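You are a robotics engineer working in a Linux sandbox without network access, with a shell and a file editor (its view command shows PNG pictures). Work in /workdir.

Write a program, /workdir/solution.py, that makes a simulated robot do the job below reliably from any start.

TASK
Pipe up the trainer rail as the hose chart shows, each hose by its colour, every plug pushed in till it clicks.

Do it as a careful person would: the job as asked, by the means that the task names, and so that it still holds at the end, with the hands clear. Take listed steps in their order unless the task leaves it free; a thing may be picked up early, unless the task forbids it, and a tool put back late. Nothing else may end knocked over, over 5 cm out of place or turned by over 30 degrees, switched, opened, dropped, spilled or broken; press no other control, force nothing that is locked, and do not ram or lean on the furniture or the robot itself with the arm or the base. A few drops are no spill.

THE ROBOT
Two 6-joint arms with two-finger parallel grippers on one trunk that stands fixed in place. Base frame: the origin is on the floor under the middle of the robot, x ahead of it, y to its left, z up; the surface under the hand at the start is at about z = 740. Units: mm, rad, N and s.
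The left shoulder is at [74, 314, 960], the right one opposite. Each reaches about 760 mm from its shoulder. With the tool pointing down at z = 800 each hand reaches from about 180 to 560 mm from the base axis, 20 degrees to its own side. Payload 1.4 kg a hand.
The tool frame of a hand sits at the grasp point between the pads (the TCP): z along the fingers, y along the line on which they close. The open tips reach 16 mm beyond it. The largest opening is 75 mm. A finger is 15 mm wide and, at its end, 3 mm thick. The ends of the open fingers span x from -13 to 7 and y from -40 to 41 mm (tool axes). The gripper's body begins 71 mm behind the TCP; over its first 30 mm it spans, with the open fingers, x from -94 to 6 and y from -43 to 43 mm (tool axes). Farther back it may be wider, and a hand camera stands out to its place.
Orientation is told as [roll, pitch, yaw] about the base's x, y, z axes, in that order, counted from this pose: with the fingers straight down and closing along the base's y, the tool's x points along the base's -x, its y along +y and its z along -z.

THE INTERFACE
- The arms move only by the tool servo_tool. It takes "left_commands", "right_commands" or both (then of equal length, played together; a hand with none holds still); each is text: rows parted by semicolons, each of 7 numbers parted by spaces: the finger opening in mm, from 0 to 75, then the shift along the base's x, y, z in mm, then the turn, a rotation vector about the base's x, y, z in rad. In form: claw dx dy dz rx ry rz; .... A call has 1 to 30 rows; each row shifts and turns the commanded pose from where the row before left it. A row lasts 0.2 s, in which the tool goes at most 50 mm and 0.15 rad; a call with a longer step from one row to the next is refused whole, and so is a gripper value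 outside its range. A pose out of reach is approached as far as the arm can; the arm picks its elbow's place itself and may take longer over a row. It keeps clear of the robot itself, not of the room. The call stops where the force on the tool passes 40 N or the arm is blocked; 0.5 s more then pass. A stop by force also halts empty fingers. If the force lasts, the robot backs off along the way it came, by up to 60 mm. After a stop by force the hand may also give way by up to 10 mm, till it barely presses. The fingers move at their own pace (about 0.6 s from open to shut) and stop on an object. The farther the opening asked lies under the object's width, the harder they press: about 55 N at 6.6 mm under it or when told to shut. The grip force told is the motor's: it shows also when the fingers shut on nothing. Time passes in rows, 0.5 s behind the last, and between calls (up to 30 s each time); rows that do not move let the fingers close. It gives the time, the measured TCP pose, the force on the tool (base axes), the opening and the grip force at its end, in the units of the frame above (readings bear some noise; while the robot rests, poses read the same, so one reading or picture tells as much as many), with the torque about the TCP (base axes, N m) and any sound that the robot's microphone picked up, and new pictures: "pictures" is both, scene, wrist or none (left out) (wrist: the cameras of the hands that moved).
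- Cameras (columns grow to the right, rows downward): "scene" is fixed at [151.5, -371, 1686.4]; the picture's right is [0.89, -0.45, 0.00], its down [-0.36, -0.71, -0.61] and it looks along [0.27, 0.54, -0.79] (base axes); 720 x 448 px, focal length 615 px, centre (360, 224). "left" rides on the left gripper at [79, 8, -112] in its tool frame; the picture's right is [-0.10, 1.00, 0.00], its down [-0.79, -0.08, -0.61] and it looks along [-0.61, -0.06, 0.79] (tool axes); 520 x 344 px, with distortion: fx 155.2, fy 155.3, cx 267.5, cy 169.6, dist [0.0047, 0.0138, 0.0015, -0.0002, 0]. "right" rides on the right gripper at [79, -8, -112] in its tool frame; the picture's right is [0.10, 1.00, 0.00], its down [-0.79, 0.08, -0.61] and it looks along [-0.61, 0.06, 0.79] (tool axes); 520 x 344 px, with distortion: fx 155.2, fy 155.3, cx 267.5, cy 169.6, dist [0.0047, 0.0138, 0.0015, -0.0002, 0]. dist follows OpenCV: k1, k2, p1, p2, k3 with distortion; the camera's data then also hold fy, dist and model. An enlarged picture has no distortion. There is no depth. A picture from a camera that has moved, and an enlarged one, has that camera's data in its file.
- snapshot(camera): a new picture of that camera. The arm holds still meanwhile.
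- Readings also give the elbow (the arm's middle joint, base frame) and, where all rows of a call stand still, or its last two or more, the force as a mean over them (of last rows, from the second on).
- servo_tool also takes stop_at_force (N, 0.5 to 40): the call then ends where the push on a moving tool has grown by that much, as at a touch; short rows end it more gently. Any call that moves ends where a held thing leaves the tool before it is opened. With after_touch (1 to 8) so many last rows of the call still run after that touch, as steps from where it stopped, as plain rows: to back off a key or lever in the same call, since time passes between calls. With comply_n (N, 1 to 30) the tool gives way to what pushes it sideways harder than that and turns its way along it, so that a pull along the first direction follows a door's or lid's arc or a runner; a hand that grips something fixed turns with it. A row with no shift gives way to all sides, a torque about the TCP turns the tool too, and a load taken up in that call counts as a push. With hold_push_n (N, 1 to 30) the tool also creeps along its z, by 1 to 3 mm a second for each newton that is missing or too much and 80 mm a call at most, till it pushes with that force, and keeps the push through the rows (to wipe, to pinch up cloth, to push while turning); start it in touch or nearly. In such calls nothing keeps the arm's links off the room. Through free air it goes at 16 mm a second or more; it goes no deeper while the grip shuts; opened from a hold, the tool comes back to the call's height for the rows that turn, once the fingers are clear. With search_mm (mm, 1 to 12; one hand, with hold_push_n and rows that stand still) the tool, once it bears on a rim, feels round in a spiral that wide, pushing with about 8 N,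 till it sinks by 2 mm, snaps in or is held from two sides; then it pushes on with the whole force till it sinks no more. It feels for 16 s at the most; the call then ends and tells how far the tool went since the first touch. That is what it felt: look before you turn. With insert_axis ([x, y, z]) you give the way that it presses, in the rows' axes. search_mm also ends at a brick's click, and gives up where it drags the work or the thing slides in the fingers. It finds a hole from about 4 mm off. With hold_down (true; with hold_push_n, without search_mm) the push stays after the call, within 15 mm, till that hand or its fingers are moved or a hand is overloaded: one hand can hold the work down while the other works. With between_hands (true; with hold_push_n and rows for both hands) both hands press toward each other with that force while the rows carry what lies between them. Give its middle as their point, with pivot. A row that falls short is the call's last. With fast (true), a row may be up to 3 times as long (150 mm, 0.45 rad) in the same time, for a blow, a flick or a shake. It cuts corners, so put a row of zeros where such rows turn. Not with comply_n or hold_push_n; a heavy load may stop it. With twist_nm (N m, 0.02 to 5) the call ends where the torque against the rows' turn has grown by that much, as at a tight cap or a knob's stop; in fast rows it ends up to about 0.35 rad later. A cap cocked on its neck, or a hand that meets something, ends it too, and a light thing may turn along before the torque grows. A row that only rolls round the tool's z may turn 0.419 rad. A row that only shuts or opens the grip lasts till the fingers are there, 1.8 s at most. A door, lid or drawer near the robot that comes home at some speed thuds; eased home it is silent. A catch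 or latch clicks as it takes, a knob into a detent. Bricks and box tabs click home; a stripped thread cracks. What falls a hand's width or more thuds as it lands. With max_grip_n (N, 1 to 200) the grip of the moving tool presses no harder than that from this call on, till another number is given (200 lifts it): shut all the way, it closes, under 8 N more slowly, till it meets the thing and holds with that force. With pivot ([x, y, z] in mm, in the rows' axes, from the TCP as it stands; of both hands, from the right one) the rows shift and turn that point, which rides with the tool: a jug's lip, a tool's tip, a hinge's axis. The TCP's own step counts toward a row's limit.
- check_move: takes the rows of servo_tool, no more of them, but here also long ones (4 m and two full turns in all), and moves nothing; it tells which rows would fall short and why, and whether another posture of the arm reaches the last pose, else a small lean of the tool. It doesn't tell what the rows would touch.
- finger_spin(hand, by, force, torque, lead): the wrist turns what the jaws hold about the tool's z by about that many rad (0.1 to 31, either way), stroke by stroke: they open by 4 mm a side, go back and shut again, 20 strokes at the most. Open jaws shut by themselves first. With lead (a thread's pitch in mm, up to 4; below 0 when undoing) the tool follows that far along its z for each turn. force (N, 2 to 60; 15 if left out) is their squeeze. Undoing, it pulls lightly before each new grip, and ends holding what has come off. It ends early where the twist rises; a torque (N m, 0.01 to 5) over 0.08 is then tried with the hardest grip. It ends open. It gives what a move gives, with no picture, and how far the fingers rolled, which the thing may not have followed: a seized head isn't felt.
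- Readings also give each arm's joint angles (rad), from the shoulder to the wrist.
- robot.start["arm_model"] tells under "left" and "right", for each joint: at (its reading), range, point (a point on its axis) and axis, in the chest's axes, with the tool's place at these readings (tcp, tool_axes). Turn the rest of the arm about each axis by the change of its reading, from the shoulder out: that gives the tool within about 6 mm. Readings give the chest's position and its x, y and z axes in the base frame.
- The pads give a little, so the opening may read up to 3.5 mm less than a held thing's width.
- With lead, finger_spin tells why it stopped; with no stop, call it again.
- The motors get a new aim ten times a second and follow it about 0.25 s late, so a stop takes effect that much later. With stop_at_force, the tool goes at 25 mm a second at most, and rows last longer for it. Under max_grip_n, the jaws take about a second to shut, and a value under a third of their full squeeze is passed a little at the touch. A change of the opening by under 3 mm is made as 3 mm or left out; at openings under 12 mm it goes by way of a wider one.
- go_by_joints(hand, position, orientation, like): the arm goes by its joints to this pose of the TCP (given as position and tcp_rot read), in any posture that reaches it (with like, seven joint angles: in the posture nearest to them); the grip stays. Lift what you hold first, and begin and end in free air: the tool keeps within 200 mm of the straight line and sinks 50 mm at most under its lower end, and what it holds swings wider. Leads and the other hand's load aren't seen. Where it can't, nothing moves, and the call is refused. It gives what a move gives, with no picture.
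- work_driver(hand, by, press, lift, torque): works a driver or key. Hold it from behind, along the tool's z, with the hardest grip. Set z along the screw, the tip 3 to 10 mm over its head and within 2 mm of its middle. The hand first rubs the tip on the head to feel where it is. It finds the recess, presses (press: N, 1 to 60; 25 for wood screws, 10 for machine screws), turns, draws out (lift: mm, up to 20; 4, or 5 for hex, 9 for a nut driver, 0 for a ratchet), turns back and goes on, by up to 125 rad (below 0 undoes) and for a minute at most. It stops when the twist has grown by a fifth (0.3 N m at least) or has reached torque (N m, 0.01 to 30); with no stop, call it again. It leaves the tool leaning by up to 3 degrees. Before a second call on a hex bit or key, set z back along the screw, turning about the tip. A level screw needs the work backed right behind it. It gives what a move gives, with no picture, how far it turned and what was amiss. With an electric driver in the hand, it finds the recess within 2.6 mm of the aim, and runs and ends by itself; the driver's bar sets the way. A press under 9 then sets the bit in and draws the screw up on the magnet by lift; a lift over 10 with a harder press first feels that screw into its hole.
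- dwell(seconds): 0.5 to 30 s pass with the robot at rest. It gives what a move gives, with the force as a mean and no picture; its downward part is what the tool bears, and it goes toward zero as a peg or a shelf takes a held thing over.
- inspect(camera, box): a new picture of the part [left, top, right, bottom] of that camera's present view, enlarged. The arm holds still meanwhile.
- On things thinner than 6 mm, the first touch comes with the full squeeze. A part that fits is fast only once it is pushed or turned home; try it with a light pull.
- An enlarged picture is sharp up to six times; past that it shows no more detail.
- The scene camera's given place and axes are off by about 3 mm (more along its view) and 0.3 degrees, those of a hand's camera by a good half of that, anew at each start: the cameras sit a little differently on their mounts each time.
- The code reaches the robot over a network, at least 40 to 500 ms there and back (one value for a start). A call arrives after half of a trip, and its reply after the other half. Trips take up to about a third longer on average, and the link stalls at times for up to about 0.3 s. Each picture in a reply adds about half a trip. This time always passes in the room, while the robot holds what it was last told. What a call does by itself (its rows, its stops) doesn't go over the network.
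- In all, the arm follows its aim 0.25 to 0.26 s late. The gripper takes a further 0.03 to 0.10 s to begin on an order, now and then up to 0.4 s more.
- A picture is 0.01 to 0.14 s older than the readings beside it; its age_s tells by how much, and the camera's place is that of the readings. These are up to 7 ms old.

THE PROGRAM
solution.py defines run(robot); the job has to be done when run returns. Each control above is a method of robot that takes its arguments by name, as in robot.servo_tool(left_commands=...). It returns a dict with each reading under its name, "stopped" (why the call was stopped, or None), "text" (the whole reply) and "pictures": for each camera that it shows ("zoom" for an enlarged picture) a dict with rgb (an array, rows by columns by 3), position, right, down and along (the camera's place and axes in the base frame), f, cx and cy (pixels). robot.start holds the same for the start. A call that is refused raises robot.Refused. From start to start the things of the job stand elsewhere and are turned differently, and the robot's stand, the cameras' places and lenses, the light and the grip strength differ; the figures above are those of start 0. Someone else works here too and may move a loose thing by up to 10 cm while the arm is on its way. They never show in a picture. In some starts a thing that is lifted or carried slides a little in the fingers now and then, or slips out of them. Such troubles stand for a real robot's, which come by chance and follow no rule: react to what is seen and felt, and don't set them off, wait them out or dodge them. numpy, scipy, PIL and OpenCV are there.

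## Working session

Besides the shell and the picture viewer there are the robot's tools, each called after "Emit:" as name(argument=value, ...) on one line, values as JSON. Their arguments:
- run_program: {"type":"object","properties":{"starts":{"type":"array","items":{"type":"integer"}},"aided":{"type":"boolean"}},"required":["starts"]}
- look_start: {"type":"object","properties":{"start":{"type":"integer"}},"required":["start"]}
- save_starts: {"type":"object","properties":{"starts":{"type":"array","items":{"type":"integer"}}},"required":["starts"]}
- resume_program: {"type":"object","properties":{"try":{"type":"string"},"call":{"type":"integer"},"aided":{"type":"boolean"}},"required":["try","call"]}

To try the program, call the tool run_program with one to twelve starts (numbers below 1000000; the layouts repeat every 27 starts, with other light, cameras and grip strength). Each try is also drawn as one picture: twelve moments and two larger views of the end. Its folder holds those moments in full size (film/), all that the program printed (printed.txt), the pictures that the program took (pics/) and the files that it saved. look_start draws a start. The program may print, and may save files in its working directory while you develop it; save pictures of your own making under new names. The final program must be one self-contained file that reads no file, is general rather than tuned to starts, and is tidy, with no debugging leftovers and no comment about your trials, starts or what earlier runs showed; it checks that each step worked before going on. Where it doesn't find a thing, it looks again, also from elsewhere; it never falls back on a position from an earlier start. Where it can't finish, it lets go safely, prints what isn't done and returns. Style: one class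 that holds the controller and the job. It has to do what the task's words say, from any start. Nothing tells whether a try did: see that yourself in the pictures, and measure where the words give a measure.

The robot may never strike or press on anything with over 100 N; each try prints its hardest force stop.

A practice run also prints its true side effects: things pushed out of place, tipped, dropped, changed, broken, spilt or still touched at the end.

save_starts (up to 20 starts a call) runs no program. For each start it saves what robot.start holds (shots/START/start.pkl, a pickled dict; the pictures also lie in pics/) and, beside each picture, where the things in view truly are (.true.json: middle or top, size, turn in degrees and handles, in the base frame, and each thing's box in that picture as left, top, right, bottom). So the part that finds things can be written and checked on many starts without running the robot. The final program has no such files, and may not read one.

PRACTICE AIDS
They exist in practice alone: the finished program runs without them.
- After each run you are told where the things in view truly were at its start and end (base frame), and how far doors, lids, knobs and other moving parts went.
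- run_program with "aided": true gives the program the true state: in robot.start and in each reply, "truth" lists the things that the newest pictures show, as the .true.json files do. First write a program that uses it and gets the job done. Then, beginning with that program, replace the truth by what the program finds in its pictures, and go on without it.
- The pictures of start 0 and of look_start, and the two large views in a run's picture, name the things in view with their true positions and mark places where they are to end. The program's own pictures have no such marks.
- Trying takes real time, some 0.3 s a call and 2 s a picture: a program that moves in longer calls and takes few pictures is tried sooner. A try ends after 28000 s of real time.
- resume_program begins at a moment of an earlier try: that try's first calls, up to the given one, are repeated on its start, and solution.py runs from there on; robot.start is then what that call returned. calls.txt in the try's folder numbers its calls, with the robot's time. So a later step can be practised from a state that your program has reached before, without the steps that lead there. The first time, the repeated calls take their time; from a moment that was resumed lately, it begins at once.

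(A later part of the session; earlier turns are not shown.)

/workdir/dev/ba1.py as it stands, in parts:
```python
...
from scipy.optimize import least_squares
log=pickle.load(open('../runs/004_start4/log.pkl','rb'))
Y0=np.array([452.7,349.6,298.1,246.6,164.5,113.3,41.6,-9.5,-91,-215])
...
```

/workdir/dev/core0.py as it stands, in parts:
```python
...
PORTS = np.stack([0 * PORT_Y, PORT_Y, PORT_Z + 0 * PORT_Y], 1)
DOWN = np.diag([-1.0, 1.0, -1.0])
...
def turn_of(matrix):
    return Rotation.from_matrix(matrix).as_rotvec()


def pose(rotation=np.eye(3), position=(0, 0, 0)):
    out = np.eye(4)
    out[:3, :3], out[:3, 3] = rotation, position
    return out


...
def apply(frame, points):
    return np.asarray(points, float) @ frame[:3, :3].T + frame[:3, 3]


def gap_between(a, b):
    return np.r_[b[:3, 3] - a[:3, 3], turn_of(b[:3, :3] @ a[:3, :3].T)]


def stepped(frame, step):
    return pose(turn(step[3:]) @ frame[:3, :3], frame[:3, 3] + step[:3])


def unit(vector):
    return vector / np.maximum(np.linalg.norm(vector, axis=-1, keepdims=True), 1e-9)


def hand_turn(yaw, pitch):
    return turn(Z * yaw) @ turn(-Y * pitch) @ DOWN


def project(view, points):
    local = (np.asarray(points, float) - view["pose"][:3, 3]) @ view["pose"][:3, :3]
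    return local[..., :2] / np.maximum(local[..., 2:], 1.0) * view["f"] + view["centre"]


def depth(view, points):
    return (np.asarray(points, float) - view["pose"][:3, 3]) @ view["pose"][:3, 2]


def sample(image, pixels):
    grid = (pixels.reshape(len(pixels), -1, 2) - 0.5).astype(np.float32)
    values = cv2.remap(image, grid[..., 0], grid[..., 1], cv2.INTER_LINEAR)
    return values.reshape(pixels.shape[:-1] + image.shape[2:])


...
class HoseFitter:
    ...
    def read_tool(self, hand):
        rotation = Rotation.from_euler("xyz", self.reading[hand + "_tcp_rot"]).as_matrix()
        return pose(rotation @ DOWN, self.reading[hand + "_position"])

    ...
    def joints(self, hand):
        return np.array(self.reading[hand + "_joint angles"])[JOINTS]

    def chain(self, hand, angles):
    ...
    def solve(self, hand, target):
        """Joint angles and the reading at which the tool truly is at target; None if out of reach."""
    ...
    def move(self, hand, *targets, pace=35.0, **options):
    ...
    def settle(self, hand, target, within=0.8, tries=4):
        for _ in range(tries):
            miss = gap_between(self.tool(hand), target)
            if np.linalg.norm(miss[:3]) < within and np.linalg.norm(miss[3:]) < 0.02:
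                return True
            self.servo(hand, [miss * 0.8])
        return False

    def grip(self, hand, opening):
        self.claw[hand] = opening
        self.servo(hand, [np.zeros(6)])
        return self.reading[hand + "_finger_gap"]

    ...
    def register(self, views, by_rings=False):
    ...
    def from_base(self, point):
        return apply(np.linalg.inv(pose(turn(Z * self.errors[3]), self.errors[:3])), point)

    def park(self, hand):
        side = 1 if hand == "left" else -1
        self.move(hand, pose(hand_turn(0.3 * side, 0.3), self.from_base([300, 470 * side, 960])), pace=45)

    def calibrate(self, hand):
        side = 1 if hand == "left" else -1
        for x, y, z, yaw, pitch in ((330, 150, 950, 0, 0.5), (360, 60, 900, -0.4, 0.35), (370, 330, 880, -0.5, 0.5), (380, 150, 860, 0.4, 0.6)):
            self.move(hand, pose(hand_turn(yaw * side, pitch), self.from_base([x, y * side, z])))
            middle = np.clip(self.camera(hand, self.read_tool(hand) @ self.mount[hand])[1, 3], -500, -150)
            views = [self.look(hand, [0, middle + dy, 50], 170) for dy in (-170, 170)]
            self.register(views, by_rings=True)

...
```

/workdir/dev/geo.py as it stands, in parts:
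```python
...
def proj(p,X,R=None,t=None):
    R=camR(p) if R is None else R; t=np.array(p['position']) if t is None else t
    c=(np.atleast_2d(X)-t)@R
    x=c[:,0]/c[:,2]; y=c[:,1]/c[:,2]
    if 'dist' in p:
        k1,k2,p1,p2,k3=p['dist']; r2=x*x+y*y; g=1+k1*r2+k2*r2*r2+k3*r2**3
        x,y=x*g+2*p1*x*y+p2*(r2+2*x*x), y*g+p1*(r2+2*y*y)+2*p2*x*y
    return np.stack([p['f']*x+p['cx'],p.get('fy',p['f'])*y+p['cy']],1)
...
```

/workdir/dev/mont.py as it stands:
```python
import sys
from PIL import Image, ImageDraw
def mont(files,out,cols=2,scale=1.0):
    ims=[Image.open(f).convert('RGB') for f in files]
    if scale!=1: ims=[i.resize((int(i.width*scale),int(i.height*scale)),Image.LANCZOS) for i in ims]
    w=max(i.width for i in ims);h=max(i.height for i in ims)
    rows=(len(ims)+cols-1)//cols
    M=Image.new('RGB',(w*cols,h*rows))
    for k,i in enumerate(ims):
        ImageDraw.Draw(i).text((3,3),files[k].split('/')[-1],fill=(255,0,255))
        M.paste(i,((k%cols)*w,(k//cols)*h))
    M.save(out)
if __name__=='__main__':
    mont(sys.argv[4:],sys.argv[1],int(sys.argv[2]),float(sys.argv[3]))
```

```bash
cd /workdir/runs/006_start4/pics; python3 /workdir/dev/mont.py /workdir/dev/m.png 3 1 019_zoom.png 020_zoom.png 023_zoom.png 027_zoom.png 029_zoom.png 035_zoom.png 039_zoom.png 042_zoom.png 045_zoom.png; python3 /workdir/dev/mont.py /workdir/dev/m2.png 2 1 036_scene.png 043_scene.png 046_scene.png 048_scene.png; cat ../calls.txt | sed -n 34,48p | tr '\n' ';'; grep -o "yellow hose plug[^}]*" ../printed.txt
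```

```text
34 25.9 s servo_tool;35 26.0 s inspect;36 46.2 s servo_tool;37 46.2 s inspect;38 46.3 s snapshot;39 47.3 s servo_tool;40 47.4 s inspect;41 48.6 s servo_tool;42 50.4 s servo_tool;43 50.5 s snapshot;44 52.9 s servo_tool;45 52.9 s inspect;46 53.0 s inspect;47 54.2 s servo_tool;yellow hose plug', 'centre': [420.0, 312.0, 748.0], 'size': [15.0, 15.0, 52.0], 'yaw': -90.0, 'tilt': 90, 'foot_top_z': [740.0, 755.0]
yellow hose plug', 'centre': [420.0, 196.0, 748.0], 'size': [15.0, 15.0, 52.0], 'yaw': -90.0, 'tilt': 90, 'foot_top_z': [740.0, 755.0]
yellow hose plug', 'centre': [504.0, 229.0, 779.0], 'size': [15.0, 15.0, 52.0], 'yaw': -90.0, 'tilt': 90, 'foot_top_z': [771.0, 787.0]
yellow hose plug', 'centre': [451.0, 177.0, 748.0], 'size': [15.0, 15.0, 52.0], 'yaw': -74.0, 'tilt': 90, 'foot_top_z': [740.0, 755.0]
yellow hose plug', 'centre': [527.0, 226.0, 775.0], 'size': [15.0, 15.0, 52.0], 'yaw': -89.0, 'tilt': 76, 'foot_top_z': [761.0, 789.0]
yellow hose plug', 'centre': [455.0, 178.0, 748.0], 'size': [15.0, 15.0, 52.0], 'yaw': -81.0, 'tilt': 90, 'foot_top_z': [740.0, 755.0]
```

View /workdir/dev/m.png

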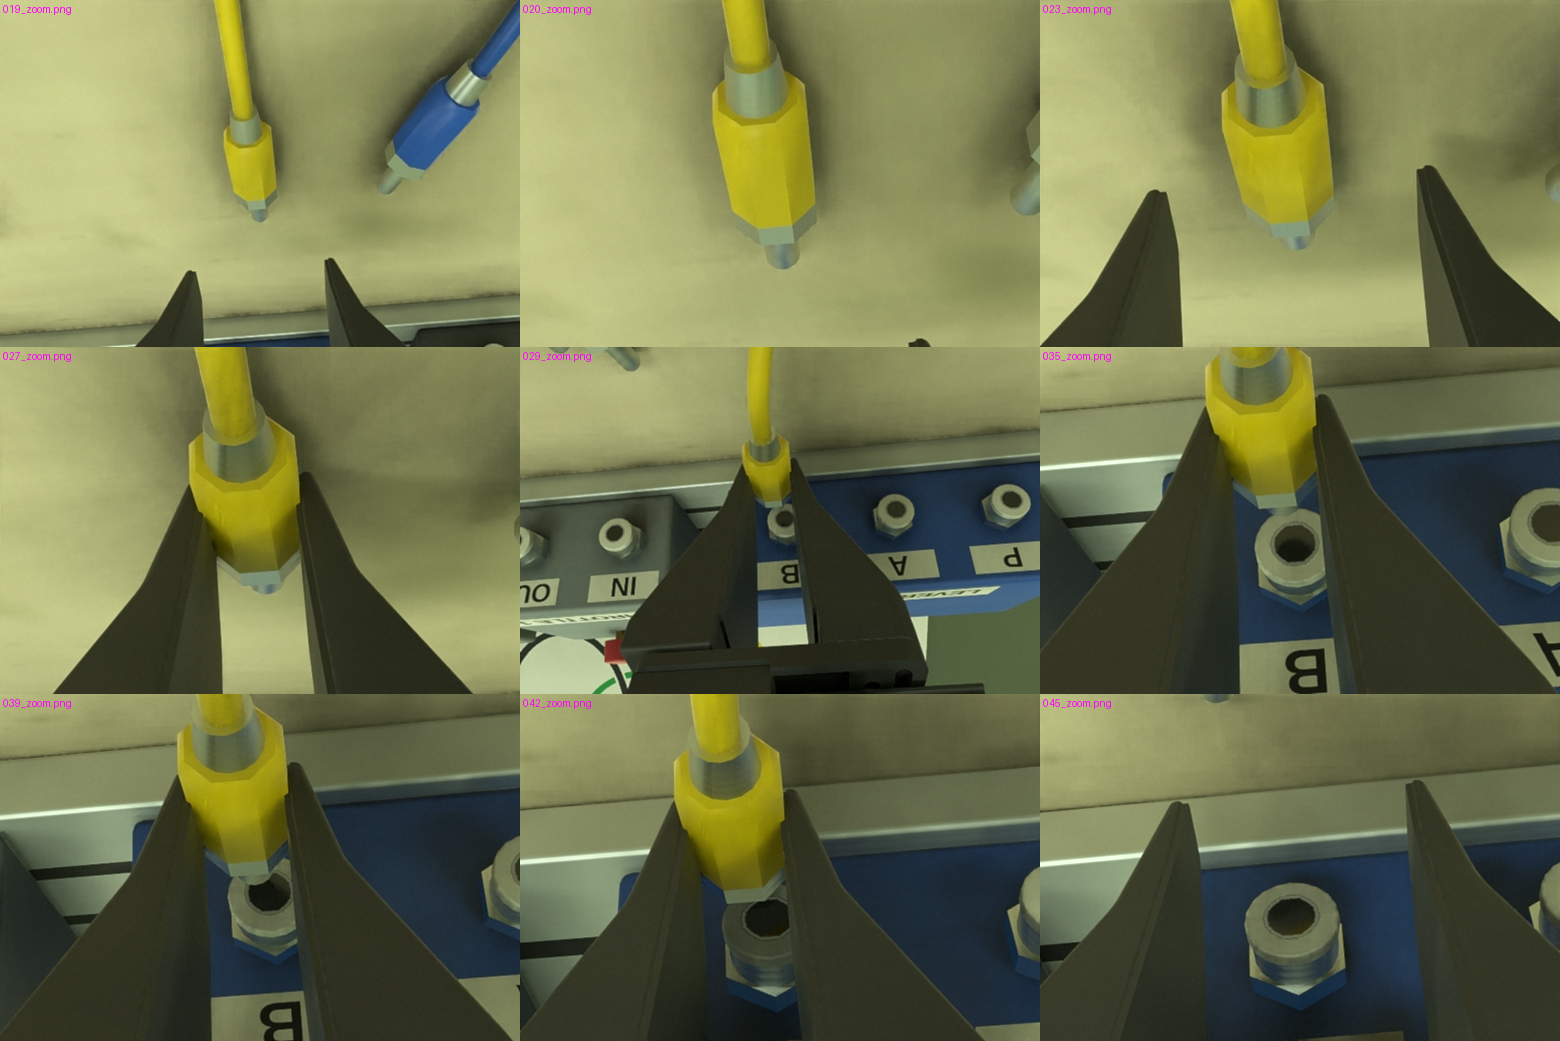

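View /workdir/dev/m2.png

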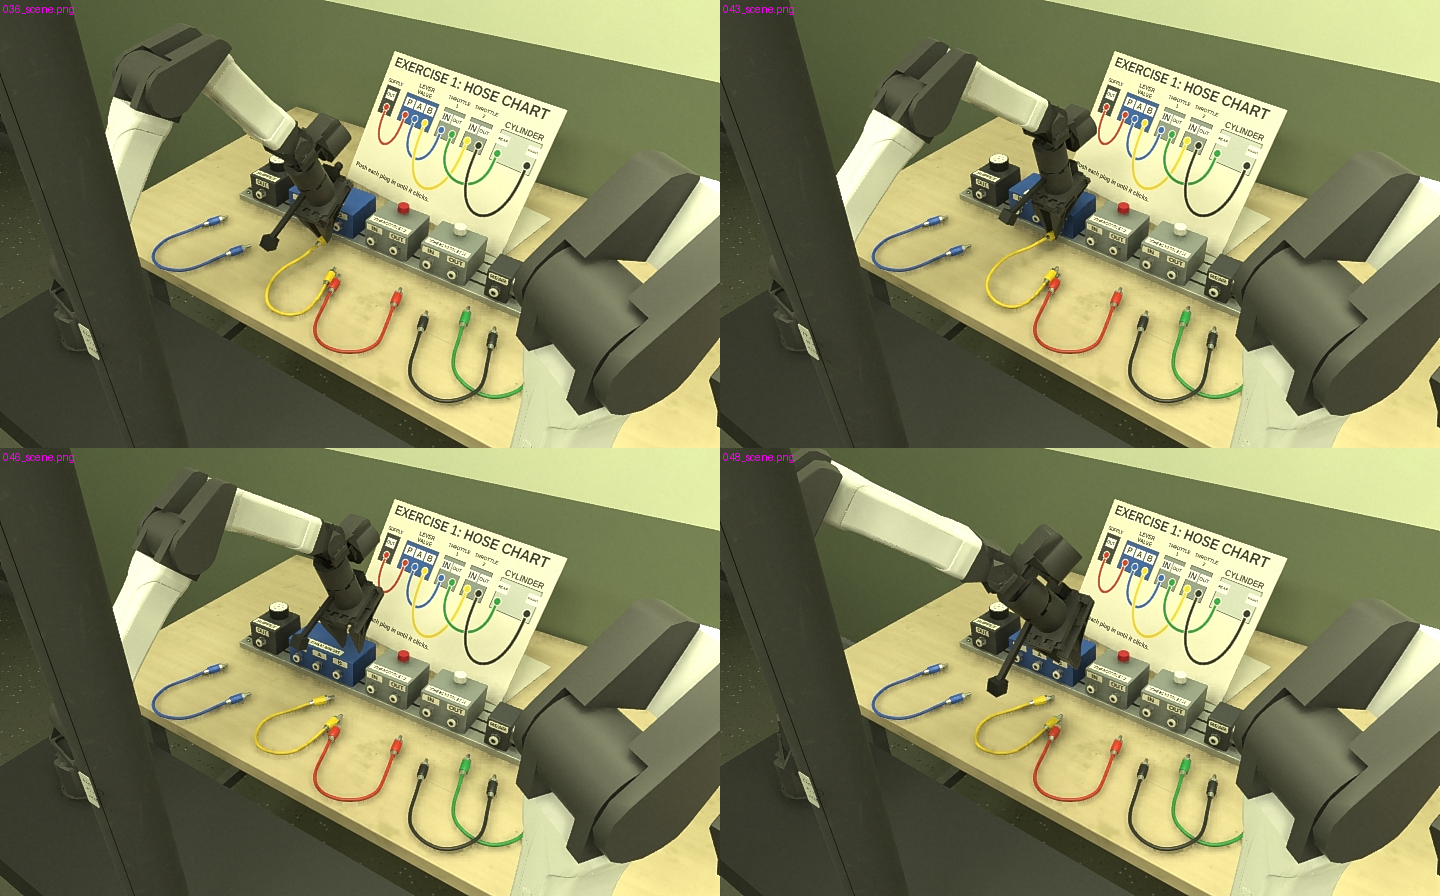

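```bash
cd /workdir/dev; cat > devtail.py <<'EOF'

import pickle, time, copy, os
class Dev(HoseFitter):
    def __init__(self, robot, resume=None):
        self.views=[]; self.t0=time.time(); self.states=[]; self.trace=[]
        if resume:
            D=pickle.load(open('/workdir/runs/%s/views.pkl'%resume,'rb'))
            st=min(D['states'],key=lambda s:abs(s['reading']['clock']-robot.start['clock']))
            self.__dict__.update(D['fixed']); self.__dict__.update(st); self.robot=robot; self.reading=dict(st['reading'],**robot.start)
        else: super().__init__(robot)
    def note(self,*w): print('%.0f'%self.reading['clock'],*w,flush=True)
    def save(self):
        st={k:v for k,v in self.__dict__.items() if k not in('robot','views','states','trace','lens','arms','t0','reading')}
        st=copy.deepcopy(st); st['reading']={k:v for k,v in self.reading.items() if k not in('pictures','arm_model')}
        self.states.append(st)
    def servo(self,hand,steps,**k):
        r=super().servo(hand,steps,**k); self.save(); return r
    def look(self,*a,**k):
        v=super().look(*a,**k); v['tool']=self.tool(v['hand']); v['clock']=self.reading['clock']; v['gap']=self.reading[v['hand']+'_finger_gap']; self.views.append(v); return v
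    def dump(self):
        pickle.dump(dict(errors=self.errors,states=self.states,trace=self.trace,fixed=dict(lens=self.lens,arms=self.arms),views=[{k:(x.astype(np.uint8) if k=='rgb' else x) for k,x in v.items() if k in('rgb','pose','f','centre','hand','tool','clock','gap','read','tag','truth')} for v in self.views]),open('views.pkl','wb'))
    def brief(self,h):
        r=self.reading
        extra=[l for l in r['text'].split('\n') if not l.startswith(('left_','right_','chest','clock','left joints','right joints'))]
        T=self.tool(h)
        self.note(h,np.round(T[:3,3],1),np.round(Rotation.from_matrix(T[:3,:3]@DOWN).as_euler('xyz'),3),'F',r[h+'_wrist_force'],'gap',r[h+'_finger_gap'],r[h+'_grasp_force'],r['stopped'],extra)
    def angles(self,h,T):
        q=self.joints(h).copy()
        for _ in range(20):
            tool,axes,points=self.chain(h,q); miss=gap_between(tool,T)
            q+=np.linalg.solve(np.c_[np.cross(axes,tool[:3,3]-points),axes].T,miss)
        return q
    def truth(self,colour=''):
        r=self.robot.snapshot(camera='scene')
        return [t for t in r['truth'] if 'plug' in t['name'] and colour in t['name']]
    def tell(self,colour=''):
        self.note([(t['name'].split()[0],np.round(self.from_base(t['centre'])).tolist(),t['yaw'],t['tilt']) for t in self.truth(colour)])
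EOF
cat > exp2.py <<'EOF'

def run(robot):
    s=Dev(robot)
    try:
        s.park('right'); s.calibrate('left'); s.note(np.round(s.errors[:4],3))
        h='left'; P=0.5
        GRASP=np.array([-0.5,0,12.]); port=PORTS[3]
        s.move(h,pose(hand_turn(0,P),[-170,port[1],170]))
        t=max(s.truth('yellow'),key=lambda t:t['centre'][1]); c=s.from_base(t['centre']); yaw=np.radians(t['yaw']+90)-s.errors[3]
        R=hand_turn(yaw,P); c[2]=7.5
        g=pose(R,c-R@GRASP)
        s.claw[h]=40
        s.move(h,pose(position=[0,0,45])@g)
        s.move(h,pose(position=[0,0,10])@g,pace=20); s.settle(h,pose(position=[0,0,10])@g)
        s.servo(h,[[0,0,-5,0,0,0]]*2); s.brief(h)
        s.grip(h,0); s.brief(h); s.look(h,c,87)
        pre=pose(hand_turn(0,P),port-[50,0,0]-hand_turn(0,P)@GRASP)
        s.move(h,pose(position=[0,0,50])@g,pose(position=[-20,0,15])@pre,pre,pace=20); s.brief(h)
        v=s.look(h,port,200); s.register([v])
        def jstep(dq,n=1):
            q=s.angles(h,s.aim[h]); T=s.chain(h,q+dq)[0]
            s.servo(h,[gap_between(s.aim[h],T)/n]*n)
            qa=s.angles(h,s.aim[h]); qm=s.angles(h,s.read_tool(h))
            s.trace.append((qa,qm,s.reading[h+'_wrist_force'],s.reading[h+'_ft_torque']))
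            print(np.round(1000*(qa-q0),1),np.round(1000*(qm-q0),1),s.reading[h+'_wrist_force'])
        q0=s.angles(h,s.aim[h])
        d=np.array([1.5,1.5,1.5,3,3,3])*.001
        for k in [0,1,1,1,1,1,1,1,1,0,0,-1,-1,-1,-1,-1,-1,-1,-1,-1,-1,-1,-1,1,1,1,1,1,1,1,1,-4]: jstep(k*d)
        s.brief(h)
    finally: s.dump()
EOF
cat core0.py devtail.py exp2.py > ../solution.py
```

```text
(no output)
```

Emit:
run_program(starts=[4], aided=true)

```text
start 4: the program ran to its end; ended at 47 s after 55 calls; force stops 0; side effects: yellow hose a is still touched; picture: runs/007_start4/film.png
truly, at the start (base frame, mm): red hose middle [364.0, 77.0, 744.0]; red hose plug middle [440.0, 159.0, 748.0], turned -74.0 degrees; red hose plug middle [472.0, 47.0, 748.0], turned -74.0 degrees; blue hose middle [348.0, 461.0, 744.0]; blue hose plug middle [458.0, 476.0, 748.0], turned -113.0 degrees; blue hose plug middle [412.0, 370.0, 748.0], turned -113.0 degrees; yellow hose middle [325.0, 254.0, 744.0]; yellow hose plug middle [420.0, 312.0, 748.0], turned -90.0 degrees; yellow hose plug middle [420.0, 196.0, 748.0], turned -90.0 degrees; green hose middle [419.0, -154.0, 744.0]; green hose plug middle [497.0, -74.0, 748.0], turned -76.0 degrees; green hose plug middle [526.0, -187.0, 748.0], turned -75.0 degrees; black hose middle [371.0, -103.0, 746.0]; black hose plug middle [447.0, -21.0, 748.0], turned -73.0 degrees; black hose plug middle [478.0, -132.0, 748.0], turned -74.0 degrees
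truly, at the end (base frame, mm): red hose middle [364.0, 77.0, 744.0]; red hose plug middle [440.0, 159.0, 748.0], turned -74.0 degrees; red hose plug middle [472.0, 47.0, 748.0], turned -74.0 degrees; blue hose middle [348.0, 461.0, 744.0]; blue hose plug middle [458.0, 476.0, 748.0], turned -113.0 degrees; blue hose plug middle [412.0, 370.0, 748.0], turned -113.0 degrees; yellow hose middle [377.0, 205.0, 757.0]; yellow hose plug middle [491.0, 227.0, 780.0], turned -90.0 degrees; yellow hose plug middle [449.0, 178.0, 748.0], turned -70.0 degrees; green hose middle [419.0, -154.0, 744.0]; green hose plug middle [497.0, -74.0, 748.0], turned -76.0 degrees; green hose plug middle [526.0, -187.0, 748.0], turned -75.0 degrees; black hose middle [371.0, -103.0, 746.0]; black hose plug middle [447.0, -21.0, 748.0], turned -73.0 degrees; black hose plug middle [478.0, -132.0, 748.0], turned -74.0 degrees; hose chart middle [812.0, 132.0, 873.0], turned -101.0 degrees
 4.2  2.7  2.4] [-2.9, 0.8, 0.0]
[1.5 1.5 1.5 3.  3.  3. ] [ 4.7 -4.   2.   3.6  3.7  3.9] [0.2, 0.5, -0.2]
[3. 3. 3. 6. 6. 6.] [ 6.6 -1.8  4.2  2.9  7.1  2.5] [0.4, 0.3, 0.4]
[4.5 4.5 4.5 9.  9.  9. ] [ 6.3  5.2  0.3 14.2  6.6  8. ] [-0.9, 0.9, 0.6]
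[ 6.  6.  6. 12. 12. 12.] [ 8.8  6.2  2.2 17.5 12.2  8.3] [-1.7, 1.9, 0.6]
[ 7.5  7.5  7.5 15.  15.  15. ] [ 8.8  5.3  7.2 12.3 11.4  9.9] [1.0, 0.7, -1.5]
[ 9.  9.  9. 18. 18. 18.] [11.2  7.   9.4 15.5 19.7 17.3] [-0.5, 0.5, 0.2]
[10.5 10.5 10.5 21.  21.  21. ] [10.5 10.3  6.6 27.1 19.  16.1] [1.3, -0.2, 0.4]
[12. 12. 12. 24. 24. 24.] [11.2 11.1  9.3 22.5 21.8 24.7] [0.2, -0.2, 0.3]
[12. 12. 12. 24. 24. 24.] [10.9 11.5  8.4 23.7 20.6 22.7] [-0.1, 0.0, 0.7]
[12. 12. 12. 24. 24. 24.] [10.8 12.   7.1 25.4 20.3 22.7] [-0.5, -0.2, -0.2]
[10.5 10.5 10.5 21.  21.  21. ] [11.5 12.   6.8 28.2 22.1 23.6] [0.0, 1.1, 0.1]
[ 9.  9.  9. 18. 18. 18.] [11.8 13.4  6.6 19.2 20.6 16.9] [-2.7, 0.3, 1.3]
[ 7.5  7.5  7.5 15.  15.  15. ] [10.3 10.7  7.8 14.4 19.6 17.5] [1.1, 0.2, -0.1]
[ 6.  6.  6. 12. 12. 12.] [ 7.2 11.7  5.  14.9 18.9 13.7] [-1.3, 1.0, 0.0]
[4.5 4.5 4.5 9.  9.  9. ] [ 9.9 11.5 -2.  22.  18.7 13.5] [0.2, 0.8, 0.6]
[3. 3. 3. 6. 6. 6.] [ 7.2 11.1  1.2 10.3 11.1  6.6] [0.6, 0.5, -0.5]
[1.5 1.5 1.5 3.  3.  3. ] [ 6.6 12.  -2.6 13.  10.8  6. ] [-0.1, -0.8, 0.0]
[-0. -0.  0. -0. -0. -0.] [ 4.8  9.5 -0.1  4.9  6.4  5.3] [-1.4, -0.3, -0.4]
[-1.5 -1.5 -1.5 -3.  -3.  -3. ] [-0.5  7.7 -2.5 -0.2 -4.1 -4.7] [1.0, -0.8, -0.4]
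[-3. -3. -3. -6. -6. -6.] [ 3.6  6.5 -5.1  4.  -2.1 -4.5] [-0.1, 0.3, -1.3]
[-4.5 -4.5 -4.5 -9.  -9.  -9. ] [ 0.3  3.7 -5.1 -6.6 -2.8 -6.2] [-0.5, 0.4, -1.4]
[ -6.  -6.  -6. -12. -12. -12.] [ -1.4   3.7  -6.5  -5.9  -5.6 -12.9] [-1.0, 0.4, -0.1]
[-4.5 -4.5 -4.5 -9.  -9.  -9. ] [-2.3  2.7 -5.6 -3.7 -5.9 -9.1] [-2.6, 0.9, 0.6]
[-3. -3. -3. -6. -6. -6.] [-0.1  2.4 -1.6 -7.4 -5.8 -9. ] [0.8, 0.1, -0.6]
[-1.5 -1.5 -1.5 -3.  -3.  -3. ] [ 0.1  2.3 -2.4  1.5 -1.6 -3.6] [-0.5, 0.2, -1.5]
[-0. -0.  0.  0. -0. -0.] [ 2.1  2.7 -2.   7.  -0.8 -1.3] [-1.0, 1.2, -0.8]
[1.5 1.5 1.5 3.  3.  3. ] [ 2.7  2.4  0.5  3.1 -0.1 -0.9] [0.3, 0.8, 0.0]
[3. 3. 3. 6. 6. 6.] [ 5.1  3.4 -0.2 11.7  8.5  5.6] [1.3, -0.6, -0.9]
[4.5 4.5 4.5 9.  9.  9. ] [6.9 3.8 5.5 7.8 9.  7.5] [-1.1, 0.9, 0.3]
[ 6.  6.  6. 12. 12. 12.] [ 5.8  4.7  5.2 15.8 15.2 13.6] [-1.0, -0.3, 0.6]
[-0. -0.  0.  0. -0. -0.] [ 6.   2.9 -0.1  5.6  7.1  5.7] [1.7, -0.2, -1.5]
47 left [ -58.  -201.5   50.5] [ 0.005 -0.495 -0.   ] F [1.7, -0.2, -1.5] gap 14.1 57.0 None []
```

```bash
cd /workdir/runs/007_start4; head -n 25 printed.txt | tail -n 14; tail -1 calls.txt
```

```text
21 left [ -58.5 -201.    51.3] [ 0.002 -0.498 -0.   ] F [-2.4, 0.5, 0.9] gap 14.1 56.8 None []
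21 register left [-0.7 -0.5  1.1] [-0.08 -0.13 -0.11] 164 173
[ 0.  0.  0. -0.  0.  0.] [ 2.9 -4.   2.1  4.2  2.7  2.4] [-2.9, 0.8, 0.0]
[1.5 1.5 1.5 3.  3.  3. ] [ 4.7 -4.   2.   3.6  3.7  3.9] [0.2, 0.5, -0.2]
[3. 3. 3. 6. 6. 6.] [ 6.6 -1.8  4.2  2.9  7.1  2.5] [0.4, 0.3, 0.4]
[4.5 4.5 4.5 9.  9.  9. ] [ 6.3  5.2  0.3 14.2  6.6  8. ] [-0.9, 0.9, 0.6]
[ 6.  6.  6. 12. 12. 12.] [ 8.8  6.2  2.2 17.5 12.2  8.3] [-1.7, 1.9, 0.6]
[ 7.5  7.5  7.5 15.  15.  15. ] [ 8.8  5.3  7.2 12.3 11.4  9.9] [1.0, 0.7, -1.5]
[ 9.  9.  9. 18. 18. 18.] [11.2  7.   9.4 15.5 19.7 17.3] [-0.5, 0.5, 0.2]
[10.5 10.5 10.5 21.  21.  21. ] [10.5 10.3  6.6 27.1 19.  16.1] [1.3, -0.2, 0.4]
[12. 12. 12. 24. 24. 24.] [11.2 11.1  9.3 22.5 21.8 24.7] [0.2, -0.2, 0.3]
[12. 12. 12. 24. 24. 24.] [10.9 11.5  8.4 23.7 20.6 22.7] [-0.1, 0.0, 0.7]
[12. 12. 12. 24. 24. 24.] [10.8 12.   7.1 25.4 20.3 22.7] [-0.5, -0.2, -0.2]
[10.5 10.5 10.5 21.  21.  21. ] [11.5 12.   6.8 28.2 22.1 23.6] [0.0, 1.1, 0.1]
55 46.7 s servo_tool
```

```bash
cd /workdir/dev; python3 - <<'EOF'
from geo import *
import core0 as C
log=pickle.load(open('../runs/004_start4/log.pkl','rb'))
pics=[r['pictures']['zoom'] for t,r in log if t=='zoom']
def grid(im,s,u0,v0):
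    for a in range(-40,41,5):
        x=int(round((a-u0)*s)); y=int(round((a-v0)*s))
        if 0<=x<im.shape[1]: im[::5,x]=(255,0,255); cv2.putText(im,str(a),(x,10),0,.35,(255,0,255))
        if 0<=y<im.shape[0]: im[y,::5]=(255,0,255)
    return im
U,V=np.meshgrid(np.arange(-40,40,1/9),np.arange(-14,14,1/9)); outs=[]
for p,c,yaw in ((pics[6],[420,312,747.5],0),(pics[7],[472,47,747.5],16),(pics[8],[478,-132,747.5],16),(pics[8],[497,-74,747.5],14)):
    a=np.radians(yaw); X=np.array(c)+U.reshape(-1,1)*[np.cos(a),np.sin(a),0]+V.reshape(-1,1)*[-np.sin(a),np.cos(a),0]
    uv=(proj(p,X)-.5).reshape(U.shape+(2,)).astype(np.float32)
    outs.append(grid(cv2.remap(p['rgb'],uv[...,0],uv[...,1],cv2.INTER_CUBIC),9,-40,-14))
D=pickle.load(open('../runs/006_start4/views.pkl','rb'))
for k in (9,10):
    v=D['views'][k]; X=np.array([-126,-113.7,7.5])+np.stack([U,V,0*U],-1); print(v['pose'][:3,3])
    outs.append(grid(C.sample(v['rgb'],C.project(v,X)),9,-40,-14))
cv2.imwrite('m.png',np.vstack([np.hstack(outs[i:i+2]) for i in (0,2,4)])[...,::-1])
EOF
```

```text
[-252.57258194 -106.04507215  125.06488005]
[-252.20856131 -106.68157539   89.39890332]
```

View /workdir/dev/m.png

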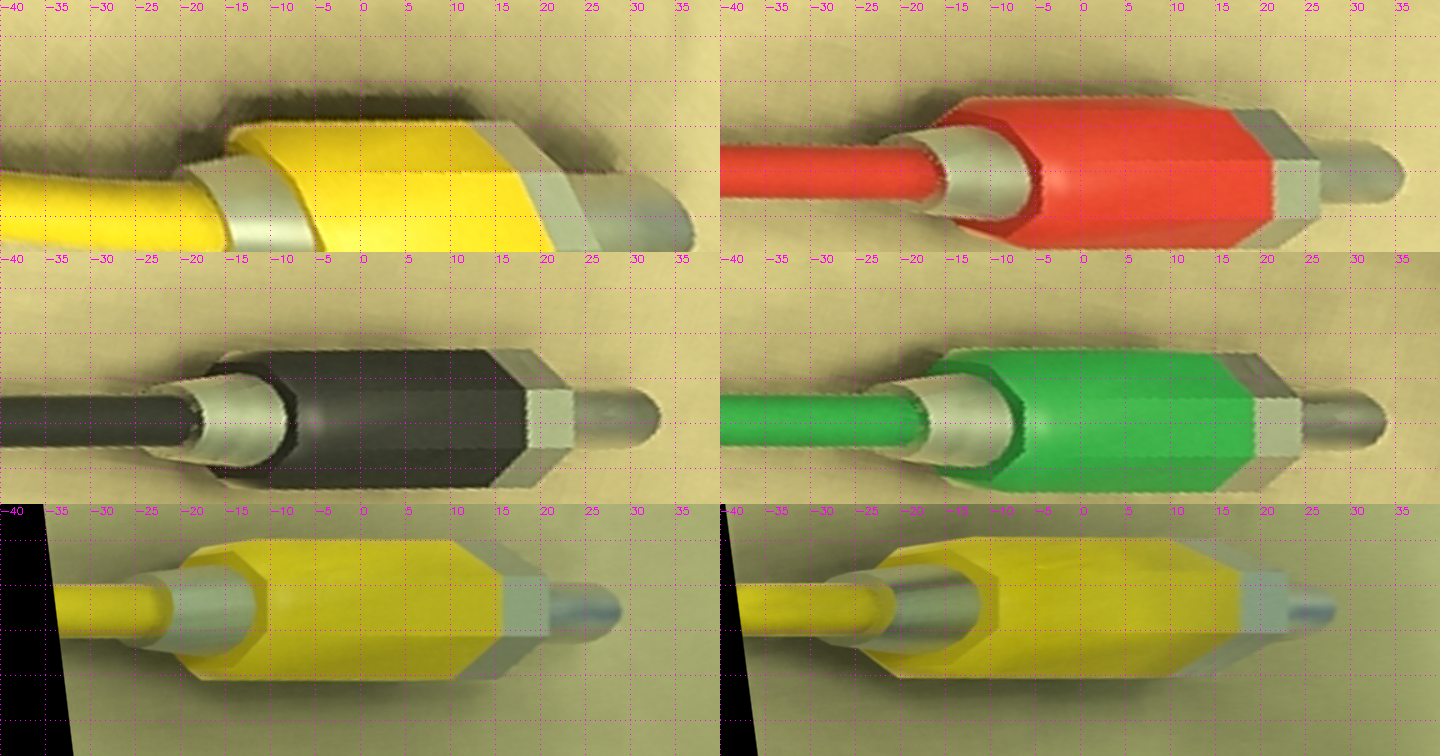

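```bash
cd /workdir/dev; cat > plug0.py <<'EOF'
from core0 import *
def solid(*sections):
    rings=[]
    for u,radius,sides in sections:
        a=(np.arange(sides)+0.5)*2*np.pi/sides
        r=radius/np.cos(np.pi/sides) if sides==8 else radius
        rings.append(np.stack([u+0*a,r*np.cos(a),r*np.sin(a)],1))
    return np.vstack(rings)
def parts(x=np.zeros(8)):
    return [(solid((-26,3+x[0],20),(-20+x[1],3+x[0],20)),True),
       (solid((-20+x[1],4.2+x[2],20),(-12+x[3],5+x[4],20)),False),
       (solid((-12+x[3],6.2+x[5],8),(-9+x[6],7.5,8),(12,7.5,8)),True),
       (solid((12,7.5,8),(17,7.5,8)),False),
       (solid((17,3.5,20),(29.5,3.5,20),(31,2.5,20)),False)]
PARTS=parts()
def outlines(view,frame):
    eye=apply(np.linalg.inv(frame),view['pose'][:3,3])[0]
    out=[]
    for corners,coloured in sorted(PARTS,key=lambda p:-abs(np.clip(eye,p[0][:,0].min(),p[0][:,0].max())-eye)):
        px=project(view,apply(frame,corners)); hull=cv2.convexHull(px.astype(np.float32),returnPoints=False)[:,0]
        out.append((corners[hull],px[hull],coloured))
    return out
def covered(shapes,pixels):
    colour=np.zeros(len(pixels),bool)
    for _,px,coloured in shapes:
        side=np.roll(px,-1,0)-px; rel=pixels[:,None]-px
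        colour[(side[:,0]*rel[...,1]-side[:,1]*rel[...,0]>=0).all(1)]=coloured
    return colour
def colour_borders(view,frame):
    shapes=outlines(view,frame); scale=view['f']/depth(view,frame[:3,3])
    P,N=[],[]
    for corners,px,_ in shapes[:]:
        if corners[:,0].min()>11: 
            if apply(np.linalg.inv(frame),view['pose'][:3,3])[0]<12: continue
        side=np.roll(px,-1,0)-px; L=np.linalg.norm(side,axis=1); c=np.r_[0,np.cumsum(L)]
        s=np.arange(0,c[-1],1.0*scale); k=np.searchsorted(c,s,'right')-1; t=((s-c[k])/L[k])[:,None]
        P.append(corners[k]*(1-t)+np.roll(corners,-1,0)[k]*t); N.append(unit(side[k])[:,::-1]*[1,-1])
    P,N=np.vstack(P),np.vstack(N); px=project(view,apply(frame,P))
    a,b,c,d=(covered(shapes,px+k*scale*N) for k in (-0.6,-0.05,0.05,0.6))
    keep=(a==b)&(b!=c)&(c==d)&(P[:,0]>-24)
    return P[keep],(N*np.where(b,1,-1)[:,None])[keep]
def tint(rgb,table,colour):
    r=np.log((rgb+8)/(table+8)); a,b,l=r[...,0]-r[...,1],r[...,2]-r[...,1],r.max(-1)
    s={'red':(a-.45)/.15,'green':np.minimum((-a-.4)/.12,(.4-b)/.15),'blue':(b-.55)/.12,'yellow':np.minimum((-b-.45)/.12,(.4-abs(a))/.1),'black':np.minimum((-l-.85)/.15,(.35-np.hypot(a,b))/.1)}[colour]
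    return (.5+.5*np.tanh(s)).astype(np.float32)
def match_plug(view,frame,reach,held=False):
    P,N=colour_borders(view,frame)
    if held:
        k=(P[:,0]<-8)|((P[:,0]>11.9)&(np.abs(P[:,1])<6)); P,N=P[k],N[k]
    px=project(view,apply(frame,P)); scale=view['f']/depth(view,frame[:3,3])
    span=reach*scale+3; o=np.arange(-span,span+.01,.5); pr=px[:,None]+o[None,:,None]*N[:,None]
    c=sample(view['soft'],pr); m=sample(view['tint'],pr)
    g=np.linalg.norm(c[:,2:-4]-c[:,4:-2],axis=2); drop=m[:,:-6]-m[:,6:]; o=o[3:-3]
    sc=g*np.clip(drop,0,.3)
    k=np.clip((sc*np.exp(-.5*(o/span)**2)).argmax(1),1,len(o)-2); a=np.arange(len(k))
    d0,d1,d2=(g[a,k+j] for j in(-1,0,1))
    sh=o[k]+.5*np.clip(.5*(d0-d2)/np.minimum(d0-2*d1+d2,-1e-6),-1,1)
    H,W=view['tint'].shape
    ok=(drop[a,k]>.25)&(px>4).all(1)&(px<[W-4,H-4]).all(1)
    return P[ok],(px+sh[:,None]*N)[ok],N[ok],len(P)
def fit_plug(views,frame,spread,rounds,held=False):
    start,W=frame,np.linalg.inv(spread)
    for tol in rounds:
        M=[match_plug(v,frame,tol,held) for v in views]
        for _ in range(3):
            rows,miss=[],[]
            for v,(P,px,N,n) in zip(views,M):
                Pw=apply(frame,P); loc=(Pw-v['pose'][:3,3])@v['pose'][:3,:3]
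                sl=np.c_[N,-(N*loc[:,:2]).sum(1)/loc[:,2]]@v['pose'][:3,:3].T
                rows.append(np.c_[sl,np.cross(Pw-frame[:3,3],sl)]); miss.append(((px-project(v,Pw))*N).sum(1)*loc[:,2]/v['f'])
            rows,miss=np.vstack(rows),np.concatenate(miss)
            w=((1+(miss/(.7*tol))**2)*(.1+.3*tol))**-2
            H=rows.T@(rows*w[:,None]); frame=stepped(frame,np.linalg.solve(H+W,rows.T@(w*miss)-W@gap_between(start,frame)))
    return frame,H,miss,sum(m[3] for m in M)
def prep(v,colour,table=None):
    v=dict(v); rgb=v['rgb'].astype(np.float32); v['soft']=cv2.GaussianBlur(rgb,(0,0),.7)
    if table is None:
        px=rgb.reshape(-1,3); l=px.mean(1); table=np.median(px[(l>np.percentile(l,60))&(l<np.percentile(l,90))],0)
    v['tint']=tint(v['soft'],table,colour); return v
def draw(v,frame,s=1):
    im=cv2.resize(v['rgb'].astype(np.uint8),None,fx=s,fy=s,interpolation=cv2.INTER_CUBIC)
    for _,px,_ in outlines(v,frame): cv2.polylines(im,[np.round((px*s-.5)*16).astype(np.int32)],True,(255,0,255),1,cv2.LINE_AA,4)
    return im
if __name__=='__main__':
    import pickle
    from scipy.optimize import least_squares
    D=pickle.load(open('../runs/006_start4/views.pkl','rb')); V=[prep(v,'yellow') for v in D['views']]
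    F0=pose(position=[-132,-113.7,7.5]); sp=np.diag([5,5,5,.1,.1,.1])**2
    def show(tag,F,H,m,n): print(tag,np.round(F[:3,3],2),np.round(turn_of(F[:3,:3]),3),np.round(np.sqrt(np.diag(np.linalg.inv(H))),3),len(m),n,np.round(np.median(abs(m)),3))
    R=(3,2,1,.5,.3,.3)
    def res(x):
        global PARTS
        PARTS=parts(x); out=[]
        for ks in ([8],[9],[10],[11]):
            F,H,m,n=fit_plug([V[k] for k in ks],Fs[ks[0]],sp,(.5,.3),ks==[11]); out.append(np.minimum(m**2,.09).mean())
        return sum(out)
    Fs={k:fit_plug([V[k]],F0,sp,R,k==11)[0] for k in (8,9,10,11)}
    x=np.zeros(8); b=res(x)
    for st in (.4,.4,.2,.2,.1,.1):
        for i in range(7):
            for sg in(1,-1):
                y=x.copy(); y[i]+=sg*st; c=res(y)
                if c<b: x,b=y,c; break
    print(x,b); res(x)
    ims=[]
    for ks in ([8],[9],[10],[11],[8,9,10]):
        r=fit_plug([V[k] for k in ks],F0,sp,R,ks==[11]); show(ks,*r)
        if ks in([9],[11]): ims.append(draw(V[ks[0]],r[0],2)[:,250:750])
        if ks==[11]: G=np.linalg.inv(V[11]['tool'])@r[0]; print(G[:3,3])
    for k in (12,13,14,15):
        r=fit_plug([V[k]],V[k]['tool']@G,sp,R,True); show(k,*r); print('  ',np.round((np.linalg.inv(V[k]['tool'])@r[0])[:3,3],2))
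    ims.append(draw(V[k],r[0],2)[:,250:750])
    cv2.imwrite('m.png',np.hstack(ims)[...,::-1])
EOF
time python3 plug0.py
```

```text
[ 0.  -0.4 -0.1  0.3  0.   0.1 -0.5  0. ] 0.013424736725057576
[8] [-132.48 -115.68    8.72] [0.001 0.037 0.003] [0.507 0.048 0.457 0.015 0.007 0.002] 98 103 0.042
[9] [-132.39 -115.68    8.57] [0.002 0.036 0.002] [0.463 0.044 0.419 0.014 0.006 0.002] 98 103 0.026
[10] [-132.73 -115.94    7.32] [-0.004  0.031  0.003] [0.495 0.045 0.313 0.015 0.005 0.003] 89 96 0.023
[11] [-133.01 -115.14    7.08] [-0.001  0.029  0.011] [0.555 0.071 0.312 0.025 0.005 0.004] 58 68 0.016
[ 7.8623855  -1.17893644  8.03653321]
[8, 9, 10] [-131.58 -115.77    7.88] [0.023 0.03  0.002] [0.301 0.033 0.266 0.012 0.004 0.002] 281 304 0.081
12 [ -49.69 -202.05   43.09] [ 0.007  0.031 -0.003] [0.708 0.081 0.391 0.028 0.006 0.004] 66 68 0.053
   [ 6.82 -2.82  7.31]
13 [ -48.24 -202.28   40.71] [0.002 0.028 0.002] [0.873 0.097 0.47  0.031 0.007 0.005] 48 68 0.019
   [ 7.5  -0.96  8.26]
14 [ -41.13 -201.22   41.02] [0.002 0.028 0.004] [0.606 0.074 0.336 0.029 0.005 0.004] 58 68 0.022
   [ 7.93 -0.9   7.92]
15 [ -21.69 -206.19   38.72] [0.003 0.265 0.01 ] [0.486 0.072 0.448 0.026 0.005 0.007] 62 69 0.036
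   [ 7.59 -1.28  7.86]
real	0m2.551s
user	0m2.431s
sys	0m0.188s
```

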